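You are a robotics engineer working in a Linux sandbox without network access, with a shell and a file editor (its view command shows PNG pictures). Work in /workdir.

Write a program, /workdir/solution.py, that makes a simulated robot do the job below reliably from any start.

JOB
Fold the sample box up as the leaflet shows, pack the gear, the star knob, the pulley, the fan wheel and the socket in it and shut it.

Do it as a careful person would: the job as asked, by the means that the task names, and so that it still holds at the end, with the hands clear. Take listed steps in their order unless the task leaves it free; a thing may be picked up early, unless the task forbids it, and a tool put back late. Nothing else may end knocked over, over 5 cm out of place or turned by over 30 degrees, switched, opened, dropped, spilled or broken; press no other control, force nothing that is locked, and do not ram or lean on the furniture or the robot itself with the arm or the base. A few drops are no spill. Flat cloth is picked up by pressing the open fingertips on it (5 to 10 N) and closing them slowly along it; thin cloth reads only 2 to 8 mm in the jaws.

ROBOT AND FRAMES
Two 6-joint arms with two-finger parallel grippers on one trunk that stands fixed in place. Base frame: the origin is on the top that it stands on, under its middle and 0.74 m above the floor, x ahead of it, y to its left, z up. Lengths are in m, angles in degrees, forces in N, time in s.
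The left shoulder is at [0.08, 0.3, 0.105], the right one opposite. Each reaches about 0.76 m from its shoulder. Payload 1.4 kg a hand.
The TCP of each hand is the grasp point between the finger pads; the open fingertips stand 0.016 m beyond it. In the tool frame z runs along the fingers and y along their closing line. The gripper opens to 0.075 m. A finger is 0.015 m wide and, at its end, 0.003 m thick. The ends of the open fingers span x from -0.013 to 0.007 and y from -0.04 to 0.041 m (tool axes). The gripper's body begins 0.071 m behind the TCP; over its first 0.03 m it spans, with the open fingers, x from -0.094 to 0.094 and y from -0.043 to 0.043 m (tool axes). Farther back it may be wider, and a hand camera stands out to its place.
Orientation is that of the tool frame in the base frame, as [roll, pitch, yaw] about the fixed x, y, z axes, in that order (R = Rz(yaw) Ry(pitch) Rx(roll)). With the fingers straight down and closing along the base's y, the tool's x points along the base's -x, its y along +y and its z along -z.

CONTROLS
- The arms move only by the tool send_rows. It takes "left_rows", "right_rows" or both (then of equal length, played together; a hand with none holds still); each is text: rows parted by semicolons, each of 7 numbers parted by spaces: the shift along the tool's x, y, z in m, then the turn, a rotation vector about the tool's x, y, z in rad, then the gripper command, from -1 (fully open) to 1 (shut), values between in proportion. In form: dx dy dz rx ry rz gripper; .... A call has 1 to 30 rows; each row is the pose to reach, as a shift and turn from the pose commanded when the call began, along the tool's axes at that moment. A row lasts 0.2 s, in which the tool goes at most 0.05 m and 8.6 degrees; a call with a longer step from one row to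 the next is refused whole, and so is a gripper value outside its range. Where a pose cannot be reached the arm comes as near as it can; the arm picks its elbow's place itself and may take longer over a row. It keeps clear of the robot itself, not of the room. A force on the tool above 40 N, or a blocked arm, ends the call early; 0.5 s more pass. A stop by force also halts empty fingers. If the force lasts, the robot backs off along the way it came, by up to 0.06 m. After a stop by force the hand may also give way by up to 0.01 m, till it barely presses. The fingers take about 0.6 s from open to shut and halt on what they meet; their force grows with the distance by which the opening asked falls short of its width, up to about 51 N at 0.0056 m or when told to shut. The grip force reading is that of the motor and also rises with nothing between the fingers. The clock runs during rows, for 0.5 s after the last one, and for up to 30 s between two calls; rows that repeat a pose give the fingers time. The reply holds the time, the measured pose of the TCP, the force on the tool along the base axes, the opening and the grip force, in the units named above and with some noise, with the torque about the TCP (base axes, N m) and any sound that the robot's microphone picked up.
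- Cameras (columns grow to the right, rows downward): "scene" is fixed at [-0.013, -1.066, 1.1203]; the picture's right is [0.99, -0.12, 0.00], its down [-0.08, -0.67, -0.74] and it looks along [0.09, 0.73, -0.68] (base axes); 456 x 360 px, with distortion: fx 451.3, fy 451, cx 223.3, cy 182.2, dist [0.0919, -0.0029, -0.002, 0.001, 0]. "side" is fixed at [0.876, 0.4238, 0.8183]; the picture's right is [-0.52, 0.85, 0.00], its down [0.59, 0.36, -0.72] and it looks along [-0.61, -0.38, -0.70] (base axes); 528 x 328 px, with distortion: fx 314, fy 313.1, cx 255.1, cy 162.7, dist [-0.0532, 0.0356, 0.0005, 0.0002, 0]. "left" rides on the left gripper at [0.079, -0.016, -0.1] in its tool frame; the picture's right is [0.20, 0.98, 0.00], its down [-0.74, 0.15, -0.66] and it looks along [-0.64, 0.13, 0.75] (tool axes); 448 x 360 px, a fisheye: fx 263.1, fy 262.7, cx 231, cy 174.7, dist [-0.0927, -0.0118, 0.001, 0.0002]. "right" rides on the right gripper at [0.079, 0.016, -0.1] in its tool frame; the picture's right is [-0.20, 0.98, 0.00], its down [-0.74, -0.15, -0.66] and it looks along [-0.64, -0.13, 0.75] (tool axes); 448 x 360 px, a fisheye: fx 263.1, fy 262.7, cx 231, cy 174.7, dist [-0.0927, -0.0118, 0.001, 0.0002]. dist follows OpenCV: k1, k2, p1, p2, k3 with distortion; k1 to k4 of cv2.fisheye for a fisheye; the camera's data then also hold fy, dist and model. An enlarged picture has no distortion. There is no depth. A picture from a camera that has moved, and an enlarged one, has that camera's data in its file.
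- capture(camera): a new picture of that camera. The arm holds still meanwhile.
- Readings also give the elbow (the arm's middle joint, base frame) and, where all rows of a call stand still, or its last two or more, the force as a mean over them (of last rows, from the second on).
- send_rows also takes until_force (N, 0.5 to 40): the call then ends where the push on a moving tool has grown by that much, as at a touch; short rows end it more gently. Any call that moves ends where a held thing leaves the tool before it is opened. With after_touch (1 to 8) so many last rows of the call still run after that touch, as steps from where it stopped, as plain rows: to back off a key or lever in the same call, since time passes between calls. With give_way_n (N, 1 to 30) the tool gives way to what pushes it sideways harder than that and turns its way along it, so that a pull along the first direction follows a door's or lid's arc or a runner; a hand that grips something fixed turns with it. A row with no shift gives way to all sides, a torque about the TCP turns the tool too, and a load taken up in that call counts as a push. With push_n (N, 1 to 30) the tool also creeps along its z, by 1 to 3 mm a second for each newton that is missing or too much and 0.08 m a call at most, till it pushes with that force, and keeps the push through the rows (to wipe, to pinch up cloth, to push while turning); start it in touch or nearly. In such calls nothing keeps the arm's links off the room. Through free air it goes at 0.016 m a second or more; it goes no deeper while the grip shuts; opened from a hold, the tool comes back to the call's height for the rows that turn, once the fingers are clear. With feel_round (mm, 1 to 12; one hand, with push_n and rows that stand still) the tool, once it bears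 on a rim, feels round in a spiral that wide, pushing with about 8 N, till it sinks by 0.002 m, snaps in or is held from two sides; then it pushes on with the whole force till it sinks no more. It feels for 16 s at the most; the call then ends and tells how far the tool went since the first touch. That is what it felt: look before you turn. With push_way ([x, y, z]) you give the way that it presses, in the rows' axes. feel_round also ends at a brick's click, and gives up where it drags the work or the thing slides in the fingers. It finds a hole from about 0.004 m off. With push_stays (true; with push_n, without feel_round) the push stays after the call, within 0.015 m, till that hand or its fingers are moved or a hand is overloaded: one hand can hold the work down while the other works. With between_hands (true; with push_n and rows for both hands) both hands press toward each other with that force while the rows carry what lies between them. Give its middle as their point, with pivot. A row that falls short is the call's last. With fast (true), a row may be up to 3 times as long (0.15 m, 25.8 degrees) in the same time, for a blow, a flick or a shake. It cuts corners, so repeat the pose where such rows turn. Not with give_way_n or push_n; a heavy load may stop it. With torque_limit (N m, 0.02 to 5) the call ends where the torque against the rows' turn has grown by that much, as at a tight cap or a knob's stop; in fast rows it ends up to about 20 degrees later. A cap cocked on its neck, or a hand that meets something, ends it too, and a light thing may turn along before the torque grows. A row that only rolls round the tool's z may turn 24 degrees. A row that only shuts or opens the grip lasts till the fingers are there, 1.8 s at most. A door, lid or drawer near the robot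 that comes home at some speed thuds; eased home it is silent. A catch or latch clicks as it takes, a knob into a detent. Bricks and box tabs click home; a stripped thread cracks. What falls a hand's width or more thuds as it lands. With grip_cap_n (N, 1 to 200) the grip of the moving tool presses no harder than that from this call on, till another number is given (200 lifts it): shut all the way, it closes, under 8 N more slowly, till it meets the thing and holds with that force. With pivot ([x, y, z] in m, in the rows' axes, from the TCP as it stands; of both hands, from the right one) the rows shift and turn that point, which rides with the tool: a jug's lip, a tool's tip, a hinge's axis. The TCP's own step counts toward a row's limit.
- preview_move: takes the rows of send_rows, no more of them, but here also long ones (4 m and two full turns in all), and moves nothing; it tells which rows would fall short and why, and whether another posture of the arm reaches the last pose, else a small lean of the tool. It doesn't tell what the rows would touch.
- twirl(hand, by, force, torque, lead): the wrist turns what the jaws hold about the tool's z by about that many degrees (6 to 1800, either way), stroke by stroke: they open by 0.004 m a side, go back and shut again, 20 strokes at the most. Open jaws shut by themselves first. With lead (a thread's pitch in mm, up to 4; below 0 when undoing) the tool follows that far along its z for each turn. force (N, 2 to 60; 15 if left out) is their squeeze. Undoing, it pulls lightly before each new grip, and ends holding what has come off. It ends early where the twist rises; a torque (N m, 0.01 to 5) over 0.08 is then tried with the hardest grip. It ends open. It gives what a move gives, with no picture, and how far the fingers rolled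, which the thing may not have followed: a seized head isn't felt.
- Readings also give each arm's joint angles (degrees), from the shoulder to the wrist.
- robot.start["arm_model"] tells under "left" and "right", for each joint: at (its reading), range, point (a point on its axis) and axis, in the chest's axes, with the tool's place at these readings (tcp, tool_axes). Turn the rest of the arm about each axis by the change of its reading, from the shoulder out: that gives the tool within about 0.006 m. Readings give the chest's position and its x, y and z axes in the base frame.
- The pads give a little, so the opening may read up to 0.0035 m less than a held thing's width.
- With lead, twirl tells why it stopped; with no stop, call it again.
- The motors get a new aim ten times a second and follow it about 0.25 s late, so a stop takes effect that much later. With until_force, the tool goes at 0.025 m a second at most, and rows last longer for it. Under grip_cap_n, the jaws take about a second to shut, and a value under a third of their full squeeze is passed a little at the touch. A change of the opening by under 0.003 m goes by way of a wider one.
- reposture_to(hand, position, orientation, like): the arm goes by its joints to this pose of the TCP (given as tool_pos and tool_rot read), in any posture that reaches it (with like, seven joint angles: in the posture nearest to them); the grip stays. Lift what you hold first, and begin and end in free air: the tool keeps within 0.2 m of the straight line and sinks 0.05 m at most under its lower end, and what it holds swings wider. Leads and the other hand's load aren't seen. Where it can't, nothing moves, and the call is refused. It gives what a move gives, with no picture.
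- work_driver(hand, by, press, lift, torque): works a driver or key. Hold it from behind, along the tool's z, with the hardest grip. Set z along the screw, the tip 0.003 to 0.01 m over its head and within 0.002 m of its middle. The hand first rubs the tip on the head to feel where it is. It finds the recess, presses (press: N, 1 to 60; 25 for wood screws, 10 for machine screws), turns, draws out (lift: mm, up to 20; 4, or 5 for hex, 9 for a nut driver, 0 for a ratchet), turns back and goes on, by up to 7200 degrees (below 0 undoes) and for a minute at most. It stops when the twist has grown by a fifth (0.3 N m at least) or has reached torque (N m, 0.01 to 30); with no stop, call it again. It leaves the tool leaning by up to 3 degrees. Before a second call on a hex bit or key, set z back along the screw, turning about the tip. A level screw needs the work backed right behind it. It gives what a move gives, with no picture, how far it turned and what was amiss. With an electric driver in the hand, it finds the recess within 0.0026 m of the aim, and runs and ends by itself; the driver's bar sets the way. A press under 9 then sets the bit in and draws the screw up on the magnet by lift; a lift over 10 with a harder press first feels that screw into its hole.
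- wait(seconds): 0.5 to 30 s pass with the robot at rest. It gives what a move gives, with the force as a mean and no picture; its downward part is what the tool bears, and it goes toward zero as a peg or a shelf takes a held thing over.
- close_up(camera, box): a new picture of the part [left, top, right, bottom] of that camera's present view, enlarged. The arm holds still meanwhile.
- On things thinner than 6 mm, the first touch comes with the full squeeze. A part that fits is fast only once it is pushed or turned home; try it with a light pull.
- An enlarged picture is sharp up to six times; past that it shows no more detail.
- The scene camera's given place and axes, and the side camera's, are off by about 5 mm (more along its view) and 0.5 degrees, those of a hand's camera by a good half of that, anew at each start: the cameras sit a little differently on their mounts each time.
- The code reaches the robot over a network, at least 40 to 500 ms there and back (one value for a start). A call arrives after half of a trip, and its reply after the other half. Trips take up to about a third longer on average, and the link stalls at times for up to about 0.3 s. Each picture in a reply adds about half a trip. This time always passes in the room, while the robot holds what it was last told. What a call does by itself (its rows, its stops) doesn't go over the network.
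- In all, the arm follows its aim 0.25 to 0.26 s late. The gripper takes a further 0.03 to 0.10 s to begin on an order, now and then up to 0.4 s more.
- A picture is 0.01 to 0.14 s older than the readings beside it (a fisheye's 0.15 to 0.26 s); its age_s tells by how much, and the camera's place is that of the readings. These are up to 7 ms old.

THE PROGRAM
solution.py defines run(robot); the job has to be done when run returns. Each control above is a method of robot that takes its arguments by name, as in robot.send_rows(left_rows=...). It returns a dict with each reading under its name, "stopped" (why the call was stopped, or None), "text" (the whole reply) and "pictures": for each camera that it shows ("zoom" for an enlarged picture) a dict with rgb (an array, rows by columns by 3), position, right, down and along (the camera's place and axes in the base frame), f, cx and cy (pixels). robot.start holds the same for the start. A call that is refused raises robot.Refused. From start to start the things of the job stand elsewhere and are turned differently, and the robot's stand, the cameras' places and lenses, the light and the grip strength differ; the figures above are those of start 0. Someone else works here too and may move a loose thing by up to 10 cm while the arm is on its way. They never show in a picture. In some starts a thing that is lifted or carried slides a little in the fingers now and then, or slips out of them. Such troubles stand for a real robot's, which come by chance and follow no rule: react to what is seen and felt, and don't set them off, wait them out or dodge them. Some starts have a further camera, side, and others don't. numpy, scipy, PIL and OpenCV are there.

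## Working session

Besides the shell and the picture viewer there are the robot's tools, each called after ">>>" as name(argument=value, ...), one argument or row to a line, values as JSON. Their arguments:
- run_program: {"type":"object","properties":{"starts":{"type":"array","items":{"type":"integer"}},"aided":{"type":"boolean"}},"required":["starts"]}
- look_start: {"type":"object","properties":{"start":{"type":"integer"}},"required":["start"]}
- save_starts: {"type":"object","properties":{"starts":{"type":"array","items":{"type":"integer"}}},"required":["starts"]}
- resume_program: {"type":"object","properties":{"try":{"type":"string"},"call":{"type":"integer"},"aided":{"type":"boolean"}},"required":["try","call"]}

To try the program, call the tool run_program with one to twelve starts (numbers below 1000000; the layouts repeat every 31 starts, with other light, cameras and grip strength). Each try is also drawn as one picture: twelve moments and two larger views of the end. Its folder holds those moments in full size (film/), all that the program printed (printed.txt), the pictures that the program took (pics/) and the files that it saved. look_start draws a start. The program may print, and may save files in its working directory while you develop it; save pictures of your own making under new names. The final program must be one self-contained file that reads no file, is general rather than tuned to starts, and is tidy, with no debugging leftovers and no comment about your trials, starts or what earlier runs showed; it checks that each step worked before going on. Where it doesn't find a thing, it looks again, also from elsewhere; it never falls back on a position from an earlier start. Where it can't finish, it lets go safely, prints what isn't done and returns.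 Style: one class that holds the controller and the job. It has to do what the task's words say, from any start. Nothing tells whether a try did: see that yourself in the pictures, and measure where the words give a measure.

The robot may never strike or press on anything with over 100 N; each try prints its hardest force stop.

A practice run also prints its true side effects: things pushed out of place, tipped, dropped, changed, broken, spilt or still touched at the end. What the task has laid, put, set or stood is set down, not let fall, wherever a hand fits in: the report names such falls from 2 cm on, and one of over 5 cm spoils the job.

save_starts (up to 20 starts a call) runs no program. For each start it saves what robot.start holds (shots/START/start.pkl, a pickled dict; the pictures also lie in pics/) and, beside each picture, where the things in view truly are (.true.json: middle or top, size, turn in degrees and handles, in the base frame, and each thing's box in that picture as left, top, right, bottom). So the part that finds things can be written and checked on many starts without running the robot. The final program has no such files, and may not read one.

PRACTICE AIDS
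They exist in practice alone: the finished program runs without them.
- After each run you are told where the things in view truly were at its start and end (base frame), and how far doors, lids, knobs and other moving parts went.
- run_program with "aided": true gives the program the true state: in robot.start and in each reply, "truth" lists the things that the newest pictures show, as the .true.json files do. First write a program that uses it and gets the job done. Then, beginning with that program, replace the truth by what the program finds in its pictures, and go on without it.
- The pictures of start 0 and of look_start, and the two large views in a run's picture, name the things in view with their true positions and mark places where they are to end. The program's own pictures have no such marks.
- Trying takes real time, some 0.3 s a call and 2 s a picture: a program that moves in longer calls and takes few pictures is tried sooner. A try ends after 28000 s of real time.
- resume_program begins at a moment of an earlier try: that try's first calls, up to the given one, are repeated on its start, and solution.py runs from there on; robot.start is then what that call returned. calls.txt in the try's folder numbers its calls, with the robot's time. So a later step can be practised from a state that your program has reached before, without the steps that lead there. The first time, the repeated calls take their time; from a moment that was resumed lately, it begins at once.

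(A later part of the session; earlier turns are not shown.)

```bash
cd /workdir && cat src/a_geo.py
```

```text
"""Fold a roll-end mailer box, pack five parts in it and shut it.

Lengths are in mm, angles in degrees (joint angles in rad), forces in N. A hand's pose is that of its
fingertips. The box frame lies under the middle of the box's floor, with y toward the lid and z up.
"""
import re
from collections import namedtuple
from copy import copy
from itertools import product

import cv2
import numpy as np
from scipy.ndimage import gaussian_filter, map_coordinates, maximum_filter
from scipy.optimize import least_squares
from scipy.spatial.distance import cdist

X, Y, Z = np.eye(3)


# ---------------------------------------------------------------- poses

def unit(v):
    v = np.asarray(v, float)
    return v / np.linalg.norm(v, axis=-1, keepdims=True)


def cross(a, b):
    return np.array([a[1] * b[2] - a[2] * b[1], a[2] * b[0] - a[0] * b[2], a[0] * b[1] - a[1] * b[0]], float)


def sin(degrees):
    return np.sin(np.radians(degrees))


def cos(degrees):
    return np.cos(np.radians(degrees))


def heading(degrees):
    return np.array([cos(degrees), sin(degrees), 0.0])


def bearing(v):
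    return np.degrees(np.arctan2(v[1], v[0]))


def leaning(toward, lean):
    """The direction that leans from straight down toward a bearing."""
    return heading(toward) * sin(lean) - Z * cos(lean)


def spin(axis, radians):
    """Rotation matrices about coordinate axis 0, 1 or 2."""
    i, j = (axis + 1) % 3, (axis + 2) % 3
    R = np.zeros(np.shape(radians) + (3, 3))
    R[..., axis, axis] = 1
    R[..., i, i] = R[..., j, j] = np.cos(radians)
    R[..., j, i] = np.sin(radians)
    R[..., i, j] = -R[..., j, i]
    return R


def from_rotvec(v):
    return cv2.Rodrigues(np.array(v, float))[0]


def to_rotvec(R):
    return cv2.Rodrigues(np.array(R, float))[0].ravel()


def pose(R=np.eye(3), p=(0, 0, 0)):
    T = np.zeros(np.shape(R)[:-2] + (4, 4))
    T[..., :3, :3], T[..., :3, 3], T[..., 3, 3] = R, p, 1
    return T


def flat_pose(x, y, yaw):
    return pose(spin(2, np.radians(yaw)), (x, y, 0))


def nudge(v):
    """The pose made of a shift and a rotation vector."""
    return pose(from_rotvec(v[3:]), v[:3])


def tool(p, z=-Z, x=X):
    """A hand's pose: fingertips at p, fingers along z, the camera's side toward x."""
    z = unit(z)
    x = unit(x - z * (x @ z))
    return pose(np.array([x, cross(z, x), z]).T, p)


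def ray(angle):
    """A direction in the box's long section: 0 is toward its front, 90 is up."""
    return Z * sin(angle) - Y * cos(angle)


def shifted(T, d):
    return pose(T[:3, :3], T[:3, 3] + d)


def apply(T, points):
    return np.asarray(points, float) @ T[:3, :3].T + T[:3, 3]


def blend(A, B, t):
    return pose(A[:3, :3] @ from_rotvec(t * to_rotvec(A[:3, :3].T @ B[:3, :3])), A[:3, 3] + t * (B[:3, 3] - A[:3, 3]))


def apart(A, B):
    """Distance and angle between two poses."""
    return np.linalg.norm(A[:3, 3] - B[:3, 3]), np.degrees(np.linalg.norm(to_rotvec(A[:3, :3].T @ B[:3, :3])))


inv = np.linalg.inv


# ---------------------------------------------------------------- the arms

Arm = namedtuple('Arm', 'sign foot offsets')

HANDS = ('left', 'right')
OTHER = {'left': 'right', 'right': 'left'}
SIGN = {'left': 1, 'right': -1}
FOOT = {hand: np.array([60.0, 300.0 * sign, 0.0]) for hand, sign in SIGN.items()}
NOMINAL = {hand: Arm(sign, pose(p=FOOT[hand]), np.zeros(6)) for hand, sign in SIGN.items()}
FOOT_TILT = np.array([0, 0, 0, 0, np.radians(-0.85), 0])
LIMITS = np.radians([[-148, 173], [-38, 118], [26, 175], [-88, 88], [2, 178], [-118, 118]])
STIFFNESS = np.array([100, 270, 270, 20, 20, 15]) * 1000.0
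SHOULDER = np.array([20, 0, 105.2])
UPPER_ARM, FOREARM, BEND, WRIST_LINK = 264.0, np.hypot(245, 60), np.arctan2(60, 245), 74.0
WRIST = np.array([-44.1, 0, -182.3])
FLIP = np.diag([-1.0, 1, -1])
TIP_TO_TCP = pose(p=(0, 0, -16))
OPEN = 75.0


def ball_row(link, first, last, count):
    return [(link, *ball) for ball in np.linspace(first, last, count)]


# Balls (link, x, y, z, radius) that cover upper arm, forearm, wrist and hand, without the fingers.
BALLS = np.array(
    ball_row(0, (0, 0, 0, 45), (264, 0, 0, 45), 2) + ball_row(0, (50, 0, 0, 33), (215, 0, 0, 33), 5)
    + ball_row(1, (50, 0, 60, 44), (245, 0, 60, 46), 2) + ball_row(1, (90, 0, 60, 36), (210, 0, 60, 36), 4)
    + [(2, 0, 0, 0, 42), (2, 42, 0, 0, 38), (2, 70, 0, 0, 41), (2, 42, 0, 42, 30)]
    + ball_row(3, (-44, 0, -150, 33), (-44, 0, -105, 33), 3) + [(3, -85, 0, -105, 20)]
    + [(3, x, y, -85, 18) for x in (-82, -56, -30, -6) for y in (-32, 0, 32)]
    + ball_row(3, (5, 0, -122, 9), (60, 0, -122, 9), 5) + [(3, 82, 0, -120, 22)])
RADII = BALLS[:, 4]
POST = np.array([(42 if z < 110 else 28) * heading(a) + z * Z for a in range(-90, 91, 60) for z in range(10, 300, 32)])
FIXED_BALLS = np.array([(0, 0, z, 45 if z < 50 else 22) for z in range(10, 800, 22)]
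                       + [(*FOOT[hand][:2], z, 48) for hand in HANDS for z in (25, 65)])
FINGER_BALLS = np.array([(0, 1, -5, 8), (-5, 2, -16, 13), (-13, 4, -31, 20), (-20, 8, -52, 26), (-55, 12, -66, 22), (-12, 22, -80, 24)])
FINGER_OUTLINE = np.array([(-35.1, 0, -39), (-6.8, 0, 0), (6.5, 0, 0), (6.5, 2, 0), (7, 6.9, -30)])
FINGER_CORNERS = np.array([(x, y * side, z) for x, y, z in ((6, 2, 0), (-6, 2, 0), (7, 6.5, -30), (-34, 3, -30)) for side in (1, -1)])


def link_poses(arm, q):
    """Poses of upper arm, forearm, wrist and fingertips for the motors' angles q (..., 6)."""
    q1, q2, q3, q4, q5, q6 = np.moveaxis(q + arm.offsets, -1, 0)
    swing = arm.foot[:3, :3] @ spin(2, -arm.sign * q1)

    def along(pitch, length):
        return (swing @ spin(1, pitch))[..., 2] * length

    shoulder = arm.foot[:3, 3] + swing @ SHOULDER
    elbow = shoulder + along(q2, UPPER_ARM)
    wrist = elbow + along(q2 + q3 - BEND, FOREARM) + along(q2 + q3 + q4, WRIST_LINK)
    pitched = swing @ spin(1, q2 + q3 + q4 - np.pi)
    R = pitched @ spin(0, arm.sign * (q5 - np.pi / 2)) @ spin(2, arm.sign * q6) @ FLIP
    return np.stack([pose(swing @ spin(1, q2 - np.pi / 2), shoulder), pose(swing @ spin(1, q2 + q3 - np.pi / 2), elbow),
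                     pose(pitched, wrist), pose(R, wrist - R @ WRIST)], -3)


def forward(arm, q):
    return link_poses(arm, q)[..., 3, :, :]


def inverse(arm, T):
    """The motors' angles for fingertip poses T (..., 4, 4); out of reach, the elbow is straighter than its limit."""
    T = inv(arm.foot) @ T
    x, y, z = np.moveaxis(T[..., :3, :3] @ WRIST + T[..., :3, 3], -1, 0)
    swing = np.arctan2(y, x)
    M = spin(2, -swing) @ T[..., :3, :3] @ FLIP
    pitch = (np.arctan2(M[..., 0, 2], M[..., 2, 2]) + 1.4 * np.pi) % (2 * np.pi) - 0.4 * np.pi
    out = np.hypot(x, y) - WRIST_LINK * np.sin(pitch) - SHOULDER[0]
    up = z - WRIST_LINK * np.cos(pitch) - SHOULDER[2]
    stretch = (out ** 2 + up ** 2 - UPPER_ARM ** 2 - FOREARM ** 2) / (2 * UPPER_ARM * FOREARM)
    elbow = np.arccos(np.clip(stretch, -1, 1))
    q2 = np.arctan2(out, up) - np.arctan2(FOREARM * np.sin(elbow), UPPER_ARM + FOREARM * np.cos(elbow))
    q3 = elbow + BEND
    return np.stack([-arm.sign * swing, q2, q3, pitch - q2 - q3,
                     np.pi / 2 - arm.sign * np.arcsin(np.clip(M[..., 1, 2], -1, 1)),
                     arm.sign * np.arctan2(M[..., 1, 0], M[..., 1, 1])], -1) - arm.offsets


def joint_room(q):
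    return np.minimum(q - LIMITS[:, 0], LIMITS[:, 1] - q).min(-1)


def give(arm, q, force):
    """How far the soft joints give when the fingertips exert this force."""
    tips = forward(arm, q + np.vstack([np.zeros(6), 1e-4 * np.eye(6)]))[:, :3, 3]
    return (tips[1:] - tips[0]) @ force / 1e-4 / STIFFNESS


def ball_centres(arm, q):
    links = link_poses(arm, q)[..., BALLS[:, 0].astype(int), :3, :]
    return (links[..., :3] @ BALLS[:, 1:4, None])[..., 0] + links[..., 3]


def ball_gap(many, others):
    """Least gap between each set of balls in many (..., balls, 3) and all the sets in others."""
    others = others.reshape(-1, 3)
    gaps = cdist(many.reshape(-1, 3), others) - np.tile(RADII, len(others) // len(RADII))
    return (gaps.min(1).reshape(many.shape[:-1]) - RADII).min(-1)


def own_gap(balls):
    """Least gap between an arm's hand and its upper arm, for each set of balls."""
    hand, upper = BALLS[:, 0] == 3, BALLS[:, 0] == 0
    distance = np.linalg.norm(balls[:, hand, None] - balls[:, None, upper], axis=-1)
    return (distance - RADII[hand, None] - RADII[upper]).min((1, 2))


def hand_gap(T, width, points):
    """Least gap between the points and the fingers and palm, for each pose in T (n, 4, 4)."""
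    x, y, z = np.moveaxis((points - T[:, None, :3, 3]) @ T[:, :3, :3], -1, 0)
    half = np.reshape(width, (-1, 1)) / 2
    y = np.abs(y) - half
    finger = [z, -z - 75, x - 7, (-x - np.interp(-z, [0, 50, 68], [7, 55, 97])) * 0.74,
              y - np.interp(-z, [0, 28, 50, 72], [2.5, 6.5, 17, 27]), -y - 9 * (half < 2)]
    palm = [z + 70, -z - 112, x - 9, -x - 100, y - np.maximum(30, 47 - half)]
    return np.minimum(np.max(finger, 0), np.max(palm, 0)).min(-1)


# ---------------------------------------------------------------- the box

CARD = 3.0
Panel = namedtuple('Panel', 'parent hinge out outline')


def panel(parent, hinge, out, outline, side=0):
    """A panel in the flat blank. With side -1 or 1 it is a left or right one, else outline is its right half."""
    if not side:
        outline = outline + [(-x, y) for x, y in outline[::-1]]
    mirror = np.array([side or 1, 1, 1])
    outline = np.array([(x, y, CARD / 2) for x, y in outline])[::side or 1]
    return Panel(parent, mirror * (*hinge, CARD / 2), mirror * (*out, 0.0), mirror * outline)


PANELS = {
    'floor': panel(None, (0, 76.5), (0, -1), [(86.5, -76.5), (86.5, 76.5)]),
    'front wall': panel('floor', (0, -76.5), (0, -1), [(86.5, -121.7), (86.5, -76.5)]),
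    'wall top': panel('front wall', (0, -121.7), (0, -1), [(83.5, -128.4), (83.5, -121.7)]),
    'inner wall': panel('wall top', (0, -128.4), (0, -1),
                        [(33, -170.5), (34, -173.5), (65, -173.5), (66, -170.5), (81.5, -170.5), (83.5, -128.4)]),
    'back wall': panel('floor', (0, 76.5), (0, 1), [(86.5, 76.5), (86.5, 121.6)]),
    'lid': panel('back wall', (0, 121.6), (0, 1), [(82, 121.6), (82, 264.5)]),
    'lid flap': panel('lid', (0, 264.5), (0, 1), [(78, 264.5), (65, 300.5)]),
}
for _name, _side in (('left', -1), ('right', 1)):
    PANELS[f'{_name} side'] = panel(
        'floor', (86.5, 0), (1, 0), [(86.5, -73.2), (132, -73.2), (132, 73.2), (86.5, 73.2)], _side)
    PANELS[f'{_name} front ear'] = panel(
        f'{_name} side', (110, -73.2), (0, -1),
        [(89.5, -73.2), (90, -131), (120, -131), (130.5, -112.5), (130.5, -73.2)], _side)
    PANELS[f'{_name} back ear'] = panel(
        f'{_name} side', (110, 73.2), (0, 1),
        [(130.5, 73.2), (130, 106.5), (119.5, 124.7), (89.5, 124.7), (89.5, 73.2)], _side)
    PANELS[f'{_name} lid wing'] = panel(
        'lid', (82, 204), (1, 0),
        [(82, 127), (92, 129.5), (101, 137), (110, 149.5), (118.5, 166.5), (118.5, 242), (82, 256.5)], _side)

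FLAT = dict.fromkeys(PANELS, 0.0)
TRAY = ['left side', 'right side', 'left front ear', 'right front ear', 'front wall', 'wall top', 'inner wall']
LIFTED = 12

# Where each part goes in the box.
SPOTS = {'gear': (-46, 33), 'star knob': (46, 33), 'pulley': (-46, -29), 'fan wheel': (46, -29), 'socket': (0, 2)}
PART_HEIGHT, BOARD_HEIGHT = 18.0, 8.0


def panel_poses(folds):
    """How each panel has moved from its place in the flat blank. The floor's angle is its tilt about its rear edge."""
    poses = {}
    for name, p in PANELS.items():
        R = from_rotvec(cross(p.out, Z) * np.radians(folds[name]))
        poses[name] = poses.get(p.parent, np.eye(4)) @ pose(R, p.hinge - R @ p.hinge)
    return poses


def reach_of(name):
    """How far a panel extends from its crease."""
    p = PANELS[name]
    return ((p.outline - p.hinge) @ p.out).max()


def family(name):
    """A panel and all that hang on it."""
    return [name] + [n for child, p in PANELS.items() if p.parent == name for n in family(child)]


def dots_on(outline):
    """Points all over a panel."""
    rim = [np.linspace(a, b, int(np.linalg.norm(b - a) / 9) + 1, endpoint=False)
           for a, b in zip(outline, np.roll(outline, -1, 0))]
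    (x0, y0, _), (x1, y1, _) = outline.min(0), outline.max(0)
    inside = [(x, y, CARD / 2) for x, y in product(np.arange(x0, x1, 16), np.arange(y0, y1, 16))
              if cv2.pointPolygonTest(outline[:, :2].astype(np.float32), (x, y), True) > 5]
    return np.vstack(rim + inside)


DOTS = {name: dots_on(p.outline) for name, p in PANELS.items()}


def crease_moment(name, angle):
    """The moment (N mm) with which a crease resists being folded this far for the first time."""
    stiffness = 68 if name.endswith('ear') else 210 if name.endswith('wing') else 130 if name.endswith('flap') else 250
    return stiffness * np.radians(0.4 * angle + 7)


def sprung_back(angle):
    """Where a panel comes to rest after it was folded this far."""
    return 0.62 * (angle - 12)
```

```bash
cd /workdir && cat src/c_ctl.py
```

```text
# ---------------------------------------------------------------- the controller and the job

Way = namedtuple('Way', 'pose width force', defaults=(0.0, np.zeros(3)))
Option = namedtuple('Option', 'cost hand ways choice')
Rated = namedtuple('Rated', 'merit option balls')
Plan = namedtuple('Plan', 'merit work hold result mishaps', defaults=((),))
Task = namedtuple('Task', 'what step done')

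HOVER = 70.0
CARRY_GRIP = 22
WORK_MIDDLE = np.array([300.0, -10, 0])


def moved(way, d):
    return way._replace(pose=shifted(way.pose, d))


def astride(rear_tip, lean, width, force, side, slant, along):
    """A way with the jaws closing in the box's long section, given by the fingertip nearer to the lid."""
    fingers, slant = leaning(90, lean), slant * np.interp(abs(lean), [0, 40], [0.5, 1])
    middle = rear_tip - leaning(90, lean + 90) * width / 2 - fingers * 6 * abs(sin(slant)) + X * along
    return Way(tool(middle, fingers * cos(slant) + X * sin(slant), side * X), width, force)


class Trouble(Exception):
    """A step could not be done."""


class BoxPacker:
    def __init__(self, robot):
        self.robot = robot
        self.reading = robot.start
        self.arms = dict(NOMINAL)
        self.first_postures = {hand: self.joints(hand) for hand in HANDS}
        self.commanded = {hand: self.read_pose(hand) for hand in HANDS}
        self.aim = {hand: Way(self.read_pose(hand), self.width(hand)) for hand in HANDS}
        self.holder = None
        self.box = np.eye(4)
        self.folds = dict(FLAT)
        self.outward, self.edge = X, np.inf
        self.board = None
        self.parts = {}
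        self.load = None
        self.clicks = 0
        self.locked = set()
        self.whim = 0.0
        self.dice = np.random.default_rng(0)
        self.lenses = robot.start['pictures']
        self.greys = {camera: grey_of(picture['rgb']) for camera, picture in self.lenses.items()}
        self.fixed = [camera for camera in self.lenses if camera not in HANDS]
        self.mounts = {camera: camera_pose(picture) for camera, picture in self.lenses.items()}
        self.mounts.update({hand: inv(self.read_pose(hand)) @ self.mounts[hand] for hand in HANDS})

    # ------------------------------------------------------------ readings

    def read_pose(self, hand):
        roll, pitch, yaw = np.radians(self.reading[f'{hand}_tool_rot'])
        R = spin(2, yaw) @ spin(1, pitch) @ spin(0, roll)
        return pose(R, np.multiply(self.reading[f'{hand}_tool_pos'], 1000)) @ inv(TIP_TO_TCP)

    def joints(self, hand):
        return inverse(NOMINAL[hand], self.read_pose(hand))

    def balls(self, hand):
        return ball_centres(self.arms[hand], self.joints(hand))

    def tip(self, hand):
        """Where the fingertips truly are, in the box frame."""
        return inv(self.box) @ forward(self.arms[hand], self.joints(hand))

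    def width(self, hand):
        return self.reading[f'{hand}_width'] * 1000

    def call(self, control, **arguments):
        reply = getattr(self.robot, control)(**arguments)
        if 'left_tool_pos' in reply:
            self.reading = reply
        self.clicks += str(reply.get('heard')).count('click')
        return reply

    # ------------------------------------------------------------ moving

    def send(self, hand, rows, **options):
        """Plays rows of (joint angles, width). A stop leaves both hands commanded to where they stand."""
        while rows:
            start = inverse(NOMINAL[hand], self.commanded[hand])
            length, angle = apart(self.commanded[hand] @ TIP_TO_TCP, forward(NOMINAL[hand], rows[0][0]) @ TIP_TO_TCP)
            if length > 48 or angle > 8.3:
                rows = [(q, rows[0][1]) for q in np.linspace(start, rows[0][0], int(max(length / 20, angle / 4)) + 2)[1:-1]] + rows
            origin, text = inv(self.commanded[hand] @ TIP_TO_TCP), []
            for q, width in rows[:30]:
                goal = forward(NOMINAL[hand], q)
                step = origin @ goal @ TIP_TO_TCP
                numbers = [*step[:3, 3] / 1000, *to_rotvec(step[:3, :3]), np.clip(1 - 2 * width / OPEN, -1, 1)]
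                text.append(' '.join(f'{n:.6f}' for n in numbers))
            reply = self.call('send_rows', **{f'{hand}_rows': ';'.join(text)}, **options)
            stop, short = reply['stopped'] or '', any(key.startswith(f'{hand} hand out of reach') for key in reply)
            self.commanded[hand] = self.read_pose(hand) if stop or short else goal
            if stop:
                self.commanded[OTHER[hand]] = self.read_pose(OTHER[hand])
                if self.aim[OTHER[hand]].force.any():
                    self.follow(OTHER[hand], [self.aimed(OTHER[hand])])
            if 'left the tool' in stop and not self.load and not short:
                rows = rows[int((re.findall(r'row (\d+)', stop) or [30])[0]) - 1:]
            elif stop or short:
                self.aim[hand] = Way(forward(self.arms[hand], self.joints(hand)), width)
                if 'until_force' in options:
                    return
                raise Trouble(f'the {hand} arm was stopped: {stop or "out of reach"}')
            else:
                rows = rows[30:]

    def follow(self, hand, ways, speed=20, turn=6.5, dwell=1, **options):
        """Takes the fingertips straight from way to way (box frame), aiming past by what the joints give."""
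        rows, last = [], self.aim[hand]
        for way in ways:
            way = Way(self.box @ way.pose, way.width, self.box[:3, :3] @ way.force)
            length, angle = apart(last.pose @ TIP_TO_TCP, way.pose @ TIP_TO_TCP)
            count = int(max(length / speed, angle / turn, np.linalg.norm(way.force - last.force) / 3)) + 1
            for t in np.arange(1, count + 1) / count:
                q = inverse(self.arms[hand], blend(last.pose, way.pose, t))
                q = q + give(self.arms[hand], q, last.force + t * (way.force - last.force))
                if joint_room(q) < -0.02:
                    raise Trouble(f'the {hand} arm cannot reach')
                rows.append((q, last.width + t * (way.width - last.width)))
            last = way
        self.aim[hand] = last
        self.send(hand, rows + rows[-1:] * dwell, **options)

    def aimed(self, hand):
        """The way that a hand was last sent to, in the box frame."""
        aim = self.aim[hand]
        return Way(inv(self.box) @ aim.pose, aim.width, aim.force @ self.box[:3, :3])

    def trim(self, hand, most=4.0):
        """Pushes harder or less hard, by a few newtons at most, till the fingertips are where they were sent."""
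        way = self.aimed(hand)
        push, q = unit(way.force), self.joints(hand)
        gives = (inv(self.box) @ forward(self.arms[hand], q + give(self.arms[hand], q, self.box[:3, :3] @ push)) - self.tip(hand))[:3, 3] @ push
        extra = 0.0
        for _ in range(3):
            lag = (way.pose - self.tip(hand))[:3, 3] @ push
            if abs(lag) < 1.2 or abs(extra) >= most:
                break
            extra = np.clip(extra + lag / gives, -most, most)
            self.follow(hand, [way._replace(force=way.force + extra * push)])
        return 1 + extra / np.linalg.norm(way.force)

    def grip(self, hand, width, force=200, dwell=3):
        self.aim[hand] = self.aim[hand]._replace(width=width)
        self.follow(hand, [self.aimed(hand)], dwell=dwell, grip_cap_n=force)

    def obstacles(self, without=(), folds=None, move=np.eye(4)):
        """Points on the card that stands off the table, on the parts and on the robot's post, in the base frame."""
        poses = panel_poses({**self.folds, **(folds or {})})
        points = np.vstack([apply(self.box @ move @ poses[name], DOTS[name]) for name in PANELS if name not in without])
        tops = [part.place + 18 * heading(a) + PART_HEIGHT * Z for name, part in self.parts.items()
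                if name not in without and name != self.load for a in range(0, 360, 45)]
        return np.vstack([points[points[:, 2] > 6], *tops, POST])

    def comfort(self, hand, q, width, points):
        """For each posture in q (n, 6): 1 if it has room all round, below 0 if it is impossible. Also its balls."""
        balls = ball_centres(self.arms[hand], q)
        low = balls[..., 2] - RADII
        hands, width = forward(self.arms[hand], q), np.broadcast_to(width, len(q))
        post = np.c_[np.hypot(balls[..., 0], balls[..., 1]) - RADII - np.where(low < 120, 55, 30),
                     np.hypot(hands[:, 0, 3], hands[:, 1, 3]) - width / 2 - 65]
        table = np.maximum(low, balls @ self.outward - RADII - self.edge)[:, BALLS[:, 0] > 0]
        score = np.min([(joint_room(q) - 0.03) / 0.15, post.min(1) / 25, table.min(1) / 15,
                        (own_gap(balls) - 28) / 25], 0)
        open_ones = np.flatnonzero(score > 0)
        for some in np.array_split(open_ones, len(open_ones) // 100 + 1) if len(open_ones) else ():
            fingers = hand_gap(hands[some], width[some], points) - CARD / 2
            arm = (cdist(balls[some].reshape(-1, 3), points).min(1).reshape(len(some), -1) - RADII).min(1)
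            score[some] = np.min([score[some], fingers / 8, arm / 15], 0)
        return np.minimum(score, 1), balls

    def route(self, hand, goal, width):
        """Joint angles along a free way to the goal angles, straight or over one more posture, or None."""
        start, points = inverse(self.arms[hand], self.aim[hand].pose), self.obstacles()
        width = max(width, self.width(hand))
        others = self.balls(OTHER[hand])
        detours = sorted(product((0, -20, 20), (0, -12, -25, -40), (0, -15, -30, 15), (0, -25), (0,), (0,)), key=np.linalg.norm)
        vias = [(start + goal) / 2 + np.radians(detour) for detour in detours]
        vias += [start + t * (goal - start) + self.dice.normal(0, 0.35, 6) for t in self.dice.uniform(0, 1, 200)]
        best, best_score = None, 0
        for via in vias:
            q = np.vstack([np.linspace(start, via, 9), np.linspace(via, goal, 9)[1:]])
            score, balls = self.comfort(hand, q, width, points)
            tips = forward(self.arms[hand], q)[:, :3, 3]
            if self.load:
                score = np.minimum(score, (cdist(tips + 12 * Z, points).min(1) - 24) / 12)
            score = np.min([score, (ball_gap(balls, others) - 6) / 25, (tips[:, 2] - 12 - width / 5) / 30], 0)
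            ends = np.clip(np.interp(range(17), [0, 4, 12, 16], [score[0], 1, 1, score[-1]]), 0.01, 1)
            score = ((score + 0.01 - np.minimum(score[[0, -1]].min(), 0)) / ends).min()
            if score > best_score:
                best, best_score = (start, via, goal), score
            if score > 0.7:
                break
        return best

    def travel(self, hand, goal, width):
        """Swings the arm by its joints to a fingertip pose (base frame), clear of everything known."""
        distance, angle = apart(self.commanded[hand], self.read_pose(hand))
        if distance > 9 or angle > 2.5:
            self.note(f'RESYNC {distance} {angle}')
            self.commanded[hand] = self.read_pose(hand)
            self.aim[hand] = self.aim[hand]._replace(pose=self.box @ self.tip(hand))
        stops = self.route(hand, inverse(self.arms[hand], goal), width)
        if stops is None:
            raise Trouble(f'no free way for the {hand} arm')
        rows = []
        for a, b in zip(stops, stops[1:]):
            path = forward(self.arms[hand], np.linspace(a, b, 13)) @ TIP_TO_TCP
            steps = np.array([apart(A, B) for A, B in zip(path, path[1:])])
            rows += [(q, width) for q in np.linspace(a, b, int(12 * (steps / (44, 7.8)).max()) + 2)[1:]]
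        self.aim[hand] = Way(goal, width)
        self.send(hand, rows + rows[-1:], grip_cap_n=CARRY_GRIP if self.load else 200)

    def parking(self, hand):
        return tool((330, 370 * SIGN[hand], 140), leaning(15 * SIGN[hand], 20), -X)

    def park(self, hand):
        if hand == self.holder:
            self.let_go()
        if apart(self.aim[hand].pose, self.parking(hand))[0] > 5:
            self.travel(hand, self.parking(hand), 0)

    # ------------------------------------------------------------ choosing hands and postures

    def rate(self, options, scenes):
        """The possible options, best first. scenes gives the obstacles for each way; the last one serves for the rest."""
        rated = []
        for hand in HANDS:
            own = [option for option in options if option.hand == hand]
            if not own:
                continue
            q = inverse(self.arms[hand], self.box @ np.array([[way.pose for way in option.ways] for option in own]))
            score = np.where(joint_room(q).min(1) > 0, 1.0, -1.0)
            for k in range(q.shape[1]):
                left = np.flatnonzero(score > 0)
                widths = [own[i].ways[k].width for i in left]
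                score[left] = np.minimum(score[left], self.comfort(hand, q[left, k], widths, scenes[min(k, len(scenes) - 1)])[0])
            merit = score - [option.cost for option in own] + self.whim * self.dice.uniform(-1, 1, len(own))
            rated += [Rated(merit[i], own[i], ball_centres(self.arms[hand], q[i])) for i in np.flatnonzero(score > 0)]
        return sorted(rated, key=lambda r: -r.merit)

    def paired(self, work, partners, result):
        """The plan with the best pair of a rated way to work and a rated posture of the other arm."""
        best, best_merit = None, -np.inf
        for worker in work[:60]:
            free = [p for p in partners if p.option.hand != worker.option.hand][:150]
            if not free or worker.merit + free[0].merit <= best_merit:
                continue
            gaps = ball_gap(np.array([p.balls for p in free]), worker.balls).min(1)
            for partner, gap in zip(free, gaps):
                merit = worker.merit + partner.merit - max(0, 35 - gap) / 20
                if gap > 10 and merit > best_merit:
                    best, best_merit = Plan(min(worker.merit, partner.merit + 0.2), worker.option, partner.option, result), merit
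        if best is None:
            raise Trouble('no posture was found for the arms')
        return best

    def clear_away(self, hand, option):
        """Parks a hand if it is near where the other one is going to be."""
        arm = self.arms[option.hand]
        balls = ball_centres(arm, inverse(arm, self.box @ np.array([way.pose for way in option.ways])))
        if ball_gap(balls, self.balls(hand)).min() < 45:
            self.park(hand)

    def approach(self, hand, way):
        """Travels to a way (box frame); the other arm makes room unless it holds the box."""
        goal = self.box @ way.pose
        if self.holder != OTHER[hand] and self.route(hand, inverse(self.arms[hand], goal), way.width) is None:
            self.park(OTHER[hand])
        self.travel(hand, goal, way.width)

    def alone(self, options, scenes, result):
        """The plan with the best of the options for one hand."""
        rated = self.rate(options, scenes)
        if not rated:
            raise Trouble('no posture was found for the arm')
        return Plan(rated[0].merit, rated[0].option, None, result)

    def with_holder(self, options, scenes, result, spots, stages, leans=(15, 30), towards=(180, 135, 225, 90, 270)):
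        """Like alone, but the other hand presses on one of the spots, clear of the folds in stages."""
        holds = []
        for (rank, spot), hand in product(enumerate(spots), HANDS):
            home = bearing(apply(inv(self.box), FOOT[hand])[:2] - spot)
            slants = [(0, 0)] + list(product(towards, leans))
            for (toward, lean), roll in product(slants, (0, 50, -50, 95, -95)):
                down = tool((*spot, CARD), leaning(home + toward, lean), heading(home + roll))
                ways = [Way(shifted(down, HOVER * Z)), Way(down, 0, -18 * Z)]
                holds.append(Option(rank / 30 + lean / 150 + abs(roll) / 2000, hand, ways, (toward, lean, roll)))
        if self.holder and np.hypot(*(self.tip(self.holder)[:2, 3] - spots).T).min() < 25:
            holds.append(Option(-0.3, self.holder, [self.aimed(self.holder)] * 2, 'stay'))
        points = np.vstack([self.obstacles(folds=folds) for folds in [{}] + stages])
        return self.paired(self.rate(options, scenes), self.rate(holds, [self.obstacles(), points]), result)

    def take_up(self, plan):
        """Sets the holding hand down and brings the working hand to its first way, checking that the box has stayed."""
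        work, hold, planned = plan.work, plan.hold, self.box

        def arrive(option):
            self.approach(option.hand, option.ways[0])
            self.look()
            if np.abs(apply(inv(planned) @ self.box, PANELS['floor'].outline) - PANELS['floor'].outline).max() > 14:
                raise Trouble('the box has been moved')

        if hold is None:
            self.let_go()
            self.clear_away(OTHER[work.hand], work)
        elif hold.choice != 'stay':
            self.let_go()
            self.clear_away(work.hand, hold)
            arrive(hold)
            down = hold.ways[1]
            self.holder = hold.hand
            self.follow(hold.hand, [Way(shifted(down.pose, height * Z)) for height in (6, 5, 0)] + [down])
        arrive(work)

    def let_go(self):
        """Lifts the hand that holds the box down."""
        if self.holder:
            hand, self.holder = self.holder, None
            down = self.aimed(hand).pose
            self.follow(hand, [Way(down), Way(shifted(down, HOVER * Z))], dwell=0)

    def back_off(self):
        """Takes both hands out of the work, from wherever they are."""
        for hand in sorted(HANDS, key=lambda hand: hand == self.holder):
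            if hand == self.holder:
                self.let_go()
                continue
            here, width = self.tip(hand), min(OPEN, self.width(hand) + 10) * (self.width(hand) > 1)
            if here[2, 3] > 60 and hand_gap((self.box @ here)[None], width, self.obstacles())[0] > 10:
                continue
            for back in (35, 15, 0):
                out = here @ pose(p=-back * Z)
                up = shifted(out, max(10, HOVER - out[2, 3]) * Z)
                if joint_room(inverse(self.arms[hand], self.box @ np.array([out, up]))).min() > 0:
                    self.aim[hand] = self.aim[hand]._replace(width=width)
                    self.follow(hand, [Way(T, width) for T in (here, here, out, up)], speed=12)
                    break
        self.load = None
```

```bash
cd /workdir && cat src/e_fold.py
```

```text
    # ------------------------------------------------------------ folding
    # A step first yields its plan, without moving. Resumed with the hands in place, it does the work.

    def prise(self, name):
        """Lifts a flat panel's edge: one finger presses the card down, the other one nips the edge and rolls up."""
        p = PANELS[name]
        across = cross(p.out, Z)

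        def jaws(roll, width, side, along, press=0, shut=False):
            anchor = p.hinge + across * along + p.out * (reach_of(name) - 70) + Z * CARD / 2
            middle = anchor + (p.out * cos(roll) + Z * sin(roll)) * width / 2
            return Way(tool(middle, p.out * sin(roll) - Z * cos(roll), side * across), 0 if shut else width, -press * Z)

        def raised(way, height):
            return way._replace(pose=shifted(way.pose, height * Z))

        options = [Option((28 - top) / 20 + abs(along) / 200, hand,
                          [raised(jaws(0, OPEN, side, along), HOVER), jaws(-3, OPEN, side, along), jaws(top, OPEN, side, along)],
                          (side, along, top))
                   for hand, side, along, top in product(HANDS, (1, -1), (0, 25, -25), (28, 22))]
        plan = self.alone(options, [self.obstacles(family(name))], {name: 23.0})
        yield plan
        hand, (side, along, top) = plan.work.hand, plan.work.choice
        self.follow(hand, [raised(jaws(-3.5, OPEN, side, along), 8)])
        for roll, press, shrink in [(13, 20, 3)] + [(top, 28, 9)] * 3:
            self.follow(hand, [raised(jaws(-3.5, OPEN, side, along), 3)], dwell=0)
            self.follow(hand, [raised(jaws(-3.5, OPEN, side, along), 1), raised(jaws(-3.5, OPEN, side, along, 20), 1)], speed=5, dwell=0)
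            self.aim[hand] = self.aim[hand]._replace(width=0)
            self.follow(hand, [raised(jaws(-3.3, 70, side, along, 20, True), 0.6)], dwell=4, grip_cap_n=11 if roll == top else 13)
            width = self.width(hand)
            self.follow(hand, [jaws(roll / 2, width - shrink / 3, side, along, press, True),
                               jaws(roll, width - shrink, side, along, press, True)], turn=4, dwell=0)
            self.note(f'nip {width:.1f} {self.width(hand):.1f} {self.reading[hand + "_grasp_force"]}')
            held, slack = self.reading[f'{hand}_grasp_force'] > 3, min(self.width(hand) + 7, OPEN)
            self.aim[hand] = self.aim[hand]._replace(width=slack)
            self.follow(hand, [jaws(roll, slack, side, along, press), raised(jaws(roll, slack, side, along), 3)]
                        + [raised(jaws(roll, OPEN, side, along), 4)] * 2, dwell=0)
            if roll == top and held:
                break
        self.follow(hand, [raised(jaws(top / 2, OPEN, side, along), 30), plan.work.ways[0]], grip_cap_n=200)

    def push_over(self, name, top, seconds):
        """Folds a lifted panel past upright with one fingertip, so that it stays up when let go."""
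        p = PANELS[name]
        across, far, start = cross(p.out, Z), reach_of(name), self.folds[name]
        overlap = np.clip(far * sin(start) - 4, 4, 10)

        def finger(angle, side, lean, slant, along, gap=0, load=1):
            def ray(a):
                return p.out * cos(a) + Z * sin(a)
            contact = max(angle, 99 - lean)
            spot = p.hinge + far * ray(angle) + CARD / 2 * ray(angle - 90) - overlap * ray(contact) + (2 + gap) * ray(contact - 90)
            force = crease_moment(name, max(angle, 90)) / (far - overlap) * ray(max(angle, 90) + 90)
            fingers = -ray(90 - lean) * cos(slant) + across * sin(slant)
            return Way(tool(spot + across * along, fingers, side * across), 0, load * force)

        def above(way):
            return Way(shifted(way.pose, (HOVER - way.pose[2, 3]) * Z))

        options = []
        for grasp in product((1, -1), (12, 24, 2), (0, 18, -18), (0, 22, -22)):
            first = finger(start, *grasp, 10)
            cost = abs(grasp[1] - 12) / 100 + abs(grasp[2]) / 120 + abs(grasp[3]) / 300
            options += [Option(cost, hand, [above(first), first, finger(80, *grasp), finger(top, *grasp)], grasp) for hand in HANDS]
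        middle = np.array([0, 195 if p.parent == 'lid' else 0, 0])
        spots = [(middle - p.out * back + across * along)[:2] for back, along in ((40, 0), (40, 30), (40, -30), (20, 35), (20, -35))]
        rest = sprung_back(top)
        result = {**dict.fromkeys(family(name), -6.0), name: rest}
        plan = self.with_holder(options, [self.obstacles(family(name))], result, spots, [{name: 90}, {name: top}])
        yield plan
        hand, grasp = plan.work.hand, plan.work.choice
        self.follow(hand, [finger(start, *grasp, 10, 0)], dwell=0)
        self.follow(hand, [finger(start, *grasp, 0, 0)] + [finger(a, *grasp) for a in np.linspace(start, 95, 9)])
        load = self.trim(hand)
        if top > 95:
            self.follow(hand, [finger(a, *grasp, 0, load) for a in np.linspace(95, top, 9)[1:]])
            self.trim(hand)
        self.note('over', hand)
        self.call('wait', seconds=seconds)
        self.follow(hand, [finger(a, *grasp, 3, 0) for a in np.linspace(top, rest - 20, 6)] + [above(finger(rest - 20, *grasp, 8))])

    def stand_up(self, name, top, seconds):
        return self.prise(name) if self.folds[name] < LIFTED else self.push_over(name, top, seconds)

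    def fold_ear(self, name, top, seconds=3):
        """Swings an ear inward, past square, with the edge of the shut fingers."""
        p = PANELS[name]
        swing = np.sign(p.hinge[0] * p.hinge[1])
        start, free, poses = self.folds[name] - 6, sprung_back(top) - 12, {}

        def finger(angle, turn, share, lead, slant, gap=0, load=1):
            if angle not in poses:
                side = self.folds[p.parent] - 7 * sin(min(angle, 90))
                poses[angle] = panel_poses({**self.folds, p.parent: side, name: angle})[name]
            inward = poses[angle][:3, 2]
            lean = np.interp(angle, [45, 115], [lead, 0])
            T = tool((0, 0, 0), -np.sign(p.hinge[0]) * X * sin(lean) + Y * sin(slant) - Z, heading(turn + swing * share * angle))
            thickness = (apply(T, FINGER_CORNERS) @ inward).max()
            spot = apply(poses[angle], p.hinge * (0.89, 1, 1) + 38 * p.out - (CARD / 2 + thickness + gap) * Z)
            return Way(shifted(T, spot), 0, load * inward * crease_moment(name, angle) / 38)

        def above(way):
            return Way(shifted(way.pose, (HOVER + 8 - way.pose[2, 3]) * Z))

        options = []
        for grasp in product(range(0, 360, 30), (0, 0.5, 1), (28, 18), (0, 15, -15)):
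            ways = [finger(start, *grasp, 12)] + [finger(max(a, start), *grasp) for a in (30, 60, min(top - 20, 100), top)]
            blunt = sum(max(0, -way.pose[:3, 0] @ unit(way.force)) * weight for way, weight in zip(ways, (3, 3, 2, 1, 1)))
            cost = blunt / 12 + (28 - grasp[2]) / 40 + abs(grasp[3]) / 100
            options += [Option(cost, hand, [above(ways[0])] + ways + [above(finger(free, *grasp, 5))], grasp) for hand in HANDS]
        spots = [(-np.sign(p.hinge[0]) * x, y) for x, y in ((45, 35), (45, 55), (20, 50), (50, 20))]
        plan = self.with_holder(options, [self.obstacles([name])], {name: sprung_back(top + 6)}, spots, [{name: 100}])
        yield plan
        hand, grasp = plan.work.hand, plan.work.choice
        poses.clear()
        self.follow(hand, [finger(start, *grasp, 12, 0)] + [finger(a, *grasp) for a in np.linspace(start, top, 16)])
        self.note('over', hand)
        self.call('wait', seconds=seconds)
        self.follow(hand, [finger(a, *grasp, 3, 0) for a in np.linspace(top, free, 6)] + [above(finger(free, *grasp, 5))])

    def slide(self, goal):
        """Takes the box by a wall that stands, lowers the tray if it is tilted and slides it to a pose on the table."""
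        walls = [name for name in ('left side', 'right side', 'front wall') if self.folds[name] > 65]
        move, tilt, level = inv(self.box) @ goal, self.folds['floor'], {'floor': 0.0}

        def floor(angle):
            return panel_poses({**self.folds, 'floor': angle})['floor']

        options = []
        for name, along, side, slant, hand in product(walls, (0, 30, -30), (1, -1), (0, 15, -15, 30, -30), HANDS):
            p = PANELS[name]
            across = cross(p.out, Z)
            middle = p.hinge + across * along + 22 * Z + p.out * (33 * cos(self.folds[name]) - 3.3 * (name == 'front wall'))
            grasp = tool(middle, across * sin(slant) - Z * cos(slant), side * across)
            over = grasp @ pose(p=-55 * Z)
            ways = [Way(T, 36) for T in (floor(tilt) @ over, floor(tilt) @ grasp, grasp, move @ grasp, move @ over)]
            options.append(Option(abs(along) / 300 + abs(slant) / 100, hand, ways, (name, along, side, slant)))
        tray = family('left side') + family('right side') + family('front wall')
        scenes = [self.obstacles(tray + ['floor'])] * 2 + [self.obstacles(tray, level), self.obstacles(tray, level, move)]
        plan = self.alone(options, scenes, {})
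        yield plan
        hand, grasp, tilt = plan.work.hand, plan.work.ways[2].pose, self.folds['floor']
        self.follow(hand, [plan.work.ways[0], Way(floor(tilt) @ grasp, 36)])
        self.grip(hand, 0, 25)
        self.note('pinch', hand)
        if self.width(hand) < 0.7:
            raise Trouble('the wall was missed')
        lowering = [Way(floor(angle) @ grasp) for angle in np.arange(tilt, 0, -6)]
        there = inv(self.box) @ goal @ grasp
        self.follow(hand, lowering + [Way(shifted(grasp, 3 * Z)), Way(shifted(there, 3 * Z)), Way(there)], speed=14, turn=4)
        self.parts, self.box, self.folds['floor'] = self.parts_with_box_at(goal), goal, 0.0
        self.grip(hand, 36, dwell=1)
        self.follow(hand, [Way(grasp @ pose(p=-55 * Z), 36)])

    def at_front(self, route, result):
        """The plan for work on the front wall, with the floor held down. route(side, slant, along) gives the ways."""
        options = []
        for grasp in product((1, -1), (0, 15, 30, 40, -15, -30, -40), (0, 20, -20)):
            options += [Option(abs(grasp[1]) / 150 + abs(grasp[2]) / 200, hand, route(*grasp), grasp) for hand in HANDS]
        scene = self.obstacles(family('front wall') + ['left front ear', 'right front ear'])
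        return self.with_holder(options, [scene], result, [(0, 50), (35, 50), (-35, 50)], [], leans=(15, 30, 42))

    def crease_front(self, top=118):
        """Takes the overhanging inner wall between the jaws and bends it up, so that it will roll over later."""
        def bending(lean, hook, *grasp, spare=0):
            inner = np.array([0, -114, 3.5 + spare])
            width = max(9, (inner - PANELS['wall top'].hinge - 48.8 * ray(hook)) @ leaning(90, lean + 90) + 1.5 + spare)
            return astride(inner, lean, width, (spare == 0) * (2.5 * sin(hook) * Y - 4 * Z), *grasp)

        def route(*grasp):
            fork, loose = bending(50, 0, *grasp, spare=7), bending(20, 58, *grasp, spare=4)
            bend = [bending(*stage, *grasp) for stage in ((50, 0), (35, 30), (15, 60), (0, 84), (-15, 104), (90 - top, top))]
            return [moved(fork, 50 * Z - 62 * Y), moved(fork, -62 * Y), fork, *bend,
                    bending(0, 84, *grasp, spare=2), loose, moved(loose, 70 * ray(60))]

        plan = self.at_front(route, {'wall top': 55.0, 'inner wall': 3.0})
        yield plan
        hand, ways = plan.work.hand, plan.work.ways
        self.follow(hand, ways[1:3], grip_cap_n=25)
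        self.follow(hand, ways[3:-3], speed=8)
        self.note('bend', hand)
        self.follow(hand, ways[-3:])

    def raise_front(self):
        """Pushes the overhanging front wall up against the ears."""
        def lifting(wall, *grasp, gap=0):
            contact = max(wall, 45)
            inner = PANELS['front wall'].hinge + 45.2 * ray(wall) - 9 * ray(contact) + (4 + gap) * ray(contact - 90)
            return astride(inner, 45, 0, 5.5 * (gap == 0) * ray(contact + 90), *grasp)

        def route(*grasp):
            near, free = lifting(0, *grasp, gap=10), lifting(42, *grasp, gap=8)
            return ([moved(near, (0, y, z)) for y, z in ((-65, 65), (-55, 25), (-18, 0), (0, 0))]
                    + [lifting(wall, *grasp) for wall in np.linspace(0, 96, 8)] + [free, moved(free, 30 * Z - 45 * Y)])

        plan = self.at_front(route, {'front wall': 48.0})
        yield plan
        hand, ways = plan.work.hand, plan.work.ways
        self.follow(hand, ways[1:4])
        self.follow(hand, ways[4:-2], speed=8)
        self.trim(hand, 2)
        self.note('lift', hand)
        self.follow(hand, ways[-2:], speed=12)

    def roll_front(self, width=33):
        """One finger holds the front wall upright while the other one rolls the inner wall over. Then its tabs are pressed home."""
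        rolled = self.folds['wall top'] + self.folds['inner wall'] > 150

        def jaws(y, z, lean, push, press, *grasp):
            return astride(np.array([0, y, z]) + leaning(90, lean + 90) * width, lean, width, push * Y - press * Z, *grasp)

        def route(*grasp):
            stages = [(-142, 56, 45, 0, 0), (-130, 46, 45, 0, 0), (-98, 46, 45, 1.5, 0), (-81.5, 41, 45, 2.5, 1), (-82, 41, 30, 2, 2),
                      (-83, 41, 15, 1.5, 3), (-84, 41, 4, 1, 4), (-84.5, 38, 0, 1, 5), (-85, 33, 0, 1, 5), (-84, 28, 0, 1, 5)]
            return [jaws(*stage, *grasp) for stage in ([(-81, 70, 0, 0, 0)] if rolled else stages) + [(-80, 14, 0, 2, 3), (-79, 6, 0, 0, 0)]]

        plan = self.at_front(route, dict.fromkeys(TRAY, 90.0))
        unrolled = [{'front wall': wall, 'wall top': top, 'inner wall': inner}
                    for wall, top, inner in product((35, 45, 55), (45, 55), (5, 20, 35, 50))]
        yield plan._replace(mishaps=unrolled + [{**plan.result, 'wall top': 72.0, 'inner wall': 106.0}])
        hand, ways, (side, slant, along), clicks = plan.work.hand, plan.work.ways, plan.work.choice, self.clicks
        if not rolled:
            self.follow(hand, ways[1:4], speed=8, grip_cap_n=25)
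            self.trim(hand, 2)
            self.note('upright', hand)
            for way in ways[4:-2]:
                self.follow(hand, [way], speed=5, turn=4)
                self.note('roll', hand)
                if self.tip(hand)[2, 3] > way.pose[2, 3] + 7:
                    raise Trouble('the inner wall is caught on the ears')
        self.follow(hand, ways[-2:], speed=6)
        self.note('down', hand)
        self.follow(hand, [Way(shifted(ways[-1].pose, -9 * Y))], dwell=5, grip_cap_n=50)
        self.note('shut', hand)
        self.grip(hand, 30)
        for x in (along, 35, -35):
            press = astride(np.array([0, -72, 48]), 0, 0, -22 * Z, side, slant, x)
            hover = Way(shifted(press.pose, 16 * Z))
            self.follow(hand, [hover._replace(width=self.aim[hand].width), hover, hover])
            self.follow(hand, [Way(press.pose), press], speed=4, dwell=3)
            self.note('press', hand)
            self.follow(hand, [Way(press.pose), Way(shifted(press.pose, 35 * Z))])
            if self.clicks >= clicks + 2:
                self.locked = set(TRAY)
                return
        raise Trouble('the tabs have not clicked home')

    def fold_back(self, top=92):
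        """Holds the back wall down and swings the overhanging tray up against it. The tray stays tilted."""
        def tilted(angle):
            return {'floor': angle, 'back wall': angle}

        def finger(angle, lean, side, slant, along, gap=0):
            contact = max(angle, 90 - lean)
            spot = PANELS['floor'].hinge + 154.5 * ray(angle) - 16 * ray(contact) + (4 + gap) * ray(contact - 90) + along * X
            push = 2.0 * (gap == 0) * ray(contact + 90)
            return Way(tool(spot, leaning(90, lean) * cos(slant) + X * sin(slant), side * X), 0, push)

        options = []
        for grasp in product((62, 52), (1, -1), (0, 15, 30, 42, -15, -30, -42), (0, 25, -25)):
            first = finger(0, *grasp, 10)
            ways = [Way(shifted(first.pose, 45 * Z - 45 * Y)), first] + [finger(a, *grasp) for a in (30, 60, top)]
            cost = (62 - grasp[0]) / 50 + abs(grasp[2]) / 150 + abs(grasp[3]) / 200
            options += [Option(cost, hand, ways, grasp) for hand in HANDS]
        tray = [name for name in PANELS if name not in family('back wall')]
        plan = self.with_holder(options, [self.obstacles(tray)], tilted(40.0), [(0, 110)], [tilted(70), tilted(top)],
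                                leans=(20, 32, 44), towards=(180, 160, 200, 140, 220, 120, 240))
        yield plan
        hand, grasp = plan.work.hand, plan.work.choice
        self.follow(hand, [Way(shifted(plan.work.ways[1].pose, -30 * Y)), Way(plan.work.ways[1].pose)])
        for angles in ((0, 10, 20, 30), (40, 50, 60), (70, 80, top)):
            self.follow(hand, [finger(a, *grasp) for a in angles], speed=14)
            self.note('lift', hand)
        self.call('wait', seconds=4)
        last = finger(35, *grasp, 10)
        self.follow(hand, [finger(a, *grasp, 1) for a in np.linspace(top, 42, 6)] + [last, Way(last.pose @ pose(p=-45 * Z))], speed=14)

    def shut_lid(self):
        """One hand holds the front wall down while the other one pushes the lid over; then the first one tucks the flap in."""
        back, lid, flap = (self.folds[name] for name in ('back wall', 'lid', 'lid flap'))

        def folds(back, lid, flap=flap):
            return {'back wall': back, 'lid': lid, 'lid flap': flap}

        def on(name, y, gap, *angles):
            T = panel_poses({**self.folds, **folds(*angles)})[name]
            return apply(T, (0, y, -gap)), T[:3, 2]

        def pushing(back, lid, y, width, load, *grasp, gap=0):
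            spot, inward = on('lid', y, 2.5 + gap, back, lid)
            return astride(spot + leaning(90, 30) * width, -60, width, load * inward, *grasp)

        def clasping(lid, push, *grasp):
            wall = np.array([0, 78.3, 33])
            span = wall - on('lid', 158, 0.5, 90, lid)[0]
            return astride(wall, np.degrees(np.arctan2(span[2], span[1])), np.linalg.norm(span), -push * Y - 4.5 * sin(lid) * Z, *grasp)

        def tucking(lid, flap, load, *grasp, gap=0):
            spot, inward = on('lid flap', 283, 1.5 + gap, 90, lid, flap)
            return astride(spot, 45, 0, load * (inward - 0.3 * Z), *grasp)

        rising = [(a, lid + 6 * (a - back) / (80 - back)) for a in np.linspace(back, 80, 5)]
        stages = [(back, lid)] * 2 + [rising[2], rising[-1], (88, lid + 6), (90, 40), (90, 68)]

        def rear_route(*grasp):
            first = pushing(back, lid, 240, 0, 0, *grasp, gap=15)
            rise = [pushing(*stage, 240, 0, k / 4, *grasp) for k, stage in enumerate(rising)]
            over = [pushing(84, lid + 6, 200, 0, 1.5, *grasp), pushing(88, lid + 8, 162, 45, 2.4, *grasp), clasping(40, 5, *grasp)]
            return [Way(first.pose @ pose(p=-40 * Z)), first], rise, over, [clasping(a, 5, *grasp) for a in (54, 68)]

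        def front_route(*grasp):
            hold = astride(np.array([0, -72.5, 49.5]), 45, 0, -16 * Z, *grasp)
            first = tucking(68, flap, 0, *grasp, gap=12)
            around = [Way(shifted(hold.pose, d)) for d in (4 * Z, 6 * Z - 45 * Y, 55 * Z - 45 * Y)] + [first]
            tuck = [tucking(*stage, *grasp) for stage in ((68, flap, 0), (69, 85, 3), (69, 108, 6), (71, 124, 8), (76, 122, 8), (81, 116, 7))]
            return [Way(shifted(hold.pose, 30 * Z)), hold], around, tuck, astride(np.array([0, -52, 47]), 25, 0, -4 * Z, *grasp)

        rears, fronts = [], []
        for hand, grasp in product(HANDS, product((1, -1), (0, 15, 30, 42, -15, -30, -42), (0, 25, -25))):
            cost = abs(grasp[1]) / 150 + abs(grasp[2]) / 200
            start, rise, over, clasp = rear_route(*grasp)
            rears.append(Option(cost, hand, start + rise[2::2] + over[1:] + clasp[1:], grasp))
            start, around, tuck, press = front_route(*grasp)
            fronts.append(Option(cost, hand, start + around[2:] + [tuck[-1], press], grasp))
        touched = ['lid', 'back wall', 'lid flap', 'front wall', 'wall top', 'inner wall', 'left front ear', 'right front ear']
        plan = self.paired(self.rate(rears, [self.obstacles(touched, folds(*stage)) for stage in stages]),
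                           self.rate(fronts, [self.obstacles(touched)]), folds(88.0, 92.0, 88.0))
        yield plan
        rear, front = plan.work, plan.hold
        (_, hold), around, tuck, press = front_route(*front.choice)
        start, rise, over, clasp = rear_route(*rear.choice)
        self.follow(rear.hand, start[1:] + rise, speed=14)
        self.note('rise', rear.hand)
        for way in over + clasp:
            self.follow(rear.hand, [way], speed=10)
            self.note('over', rear.hand)
        self.follow(rear.hand, [clasping(68, 0, *rear.choice)])
        self.note('relax', rear.hand)
        self.holder = None
        self.folds.update(folds(90, 68))
        self.follow(front.hand, [Way(hold.pose)] + around, speed=14)
        self.look()
        for way in tuck:
            self.follow(front.hand, [way], speed=8)
            self.note('tuck', front.hand)
        self.follow(rear.hand, [clasping(86, 4, *rear.choice)])
        self.note('clasp', rear.hand)
        self.follow(front.hand, [Way(shifted(tuck[-1].pose, -15 * Y)), Way(shifted(press.pose, 45 * Z - 30 * Y)), Way(shifted(press.pose, 35 * Z))])
        self.note('free', front.hand)
        self.follow(front.hand, [press], speed=5, dwell=3, until_force=14)
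        self.note('press', front.hand)
        self.follow(rear.hand, [Way(self.aimed(rear.hand).pose @ pose(p=-60 * Z), 42)])
        self.follow(front.hand, [Way(shifted(press.pose, 50 * Z))], speed=8)
```

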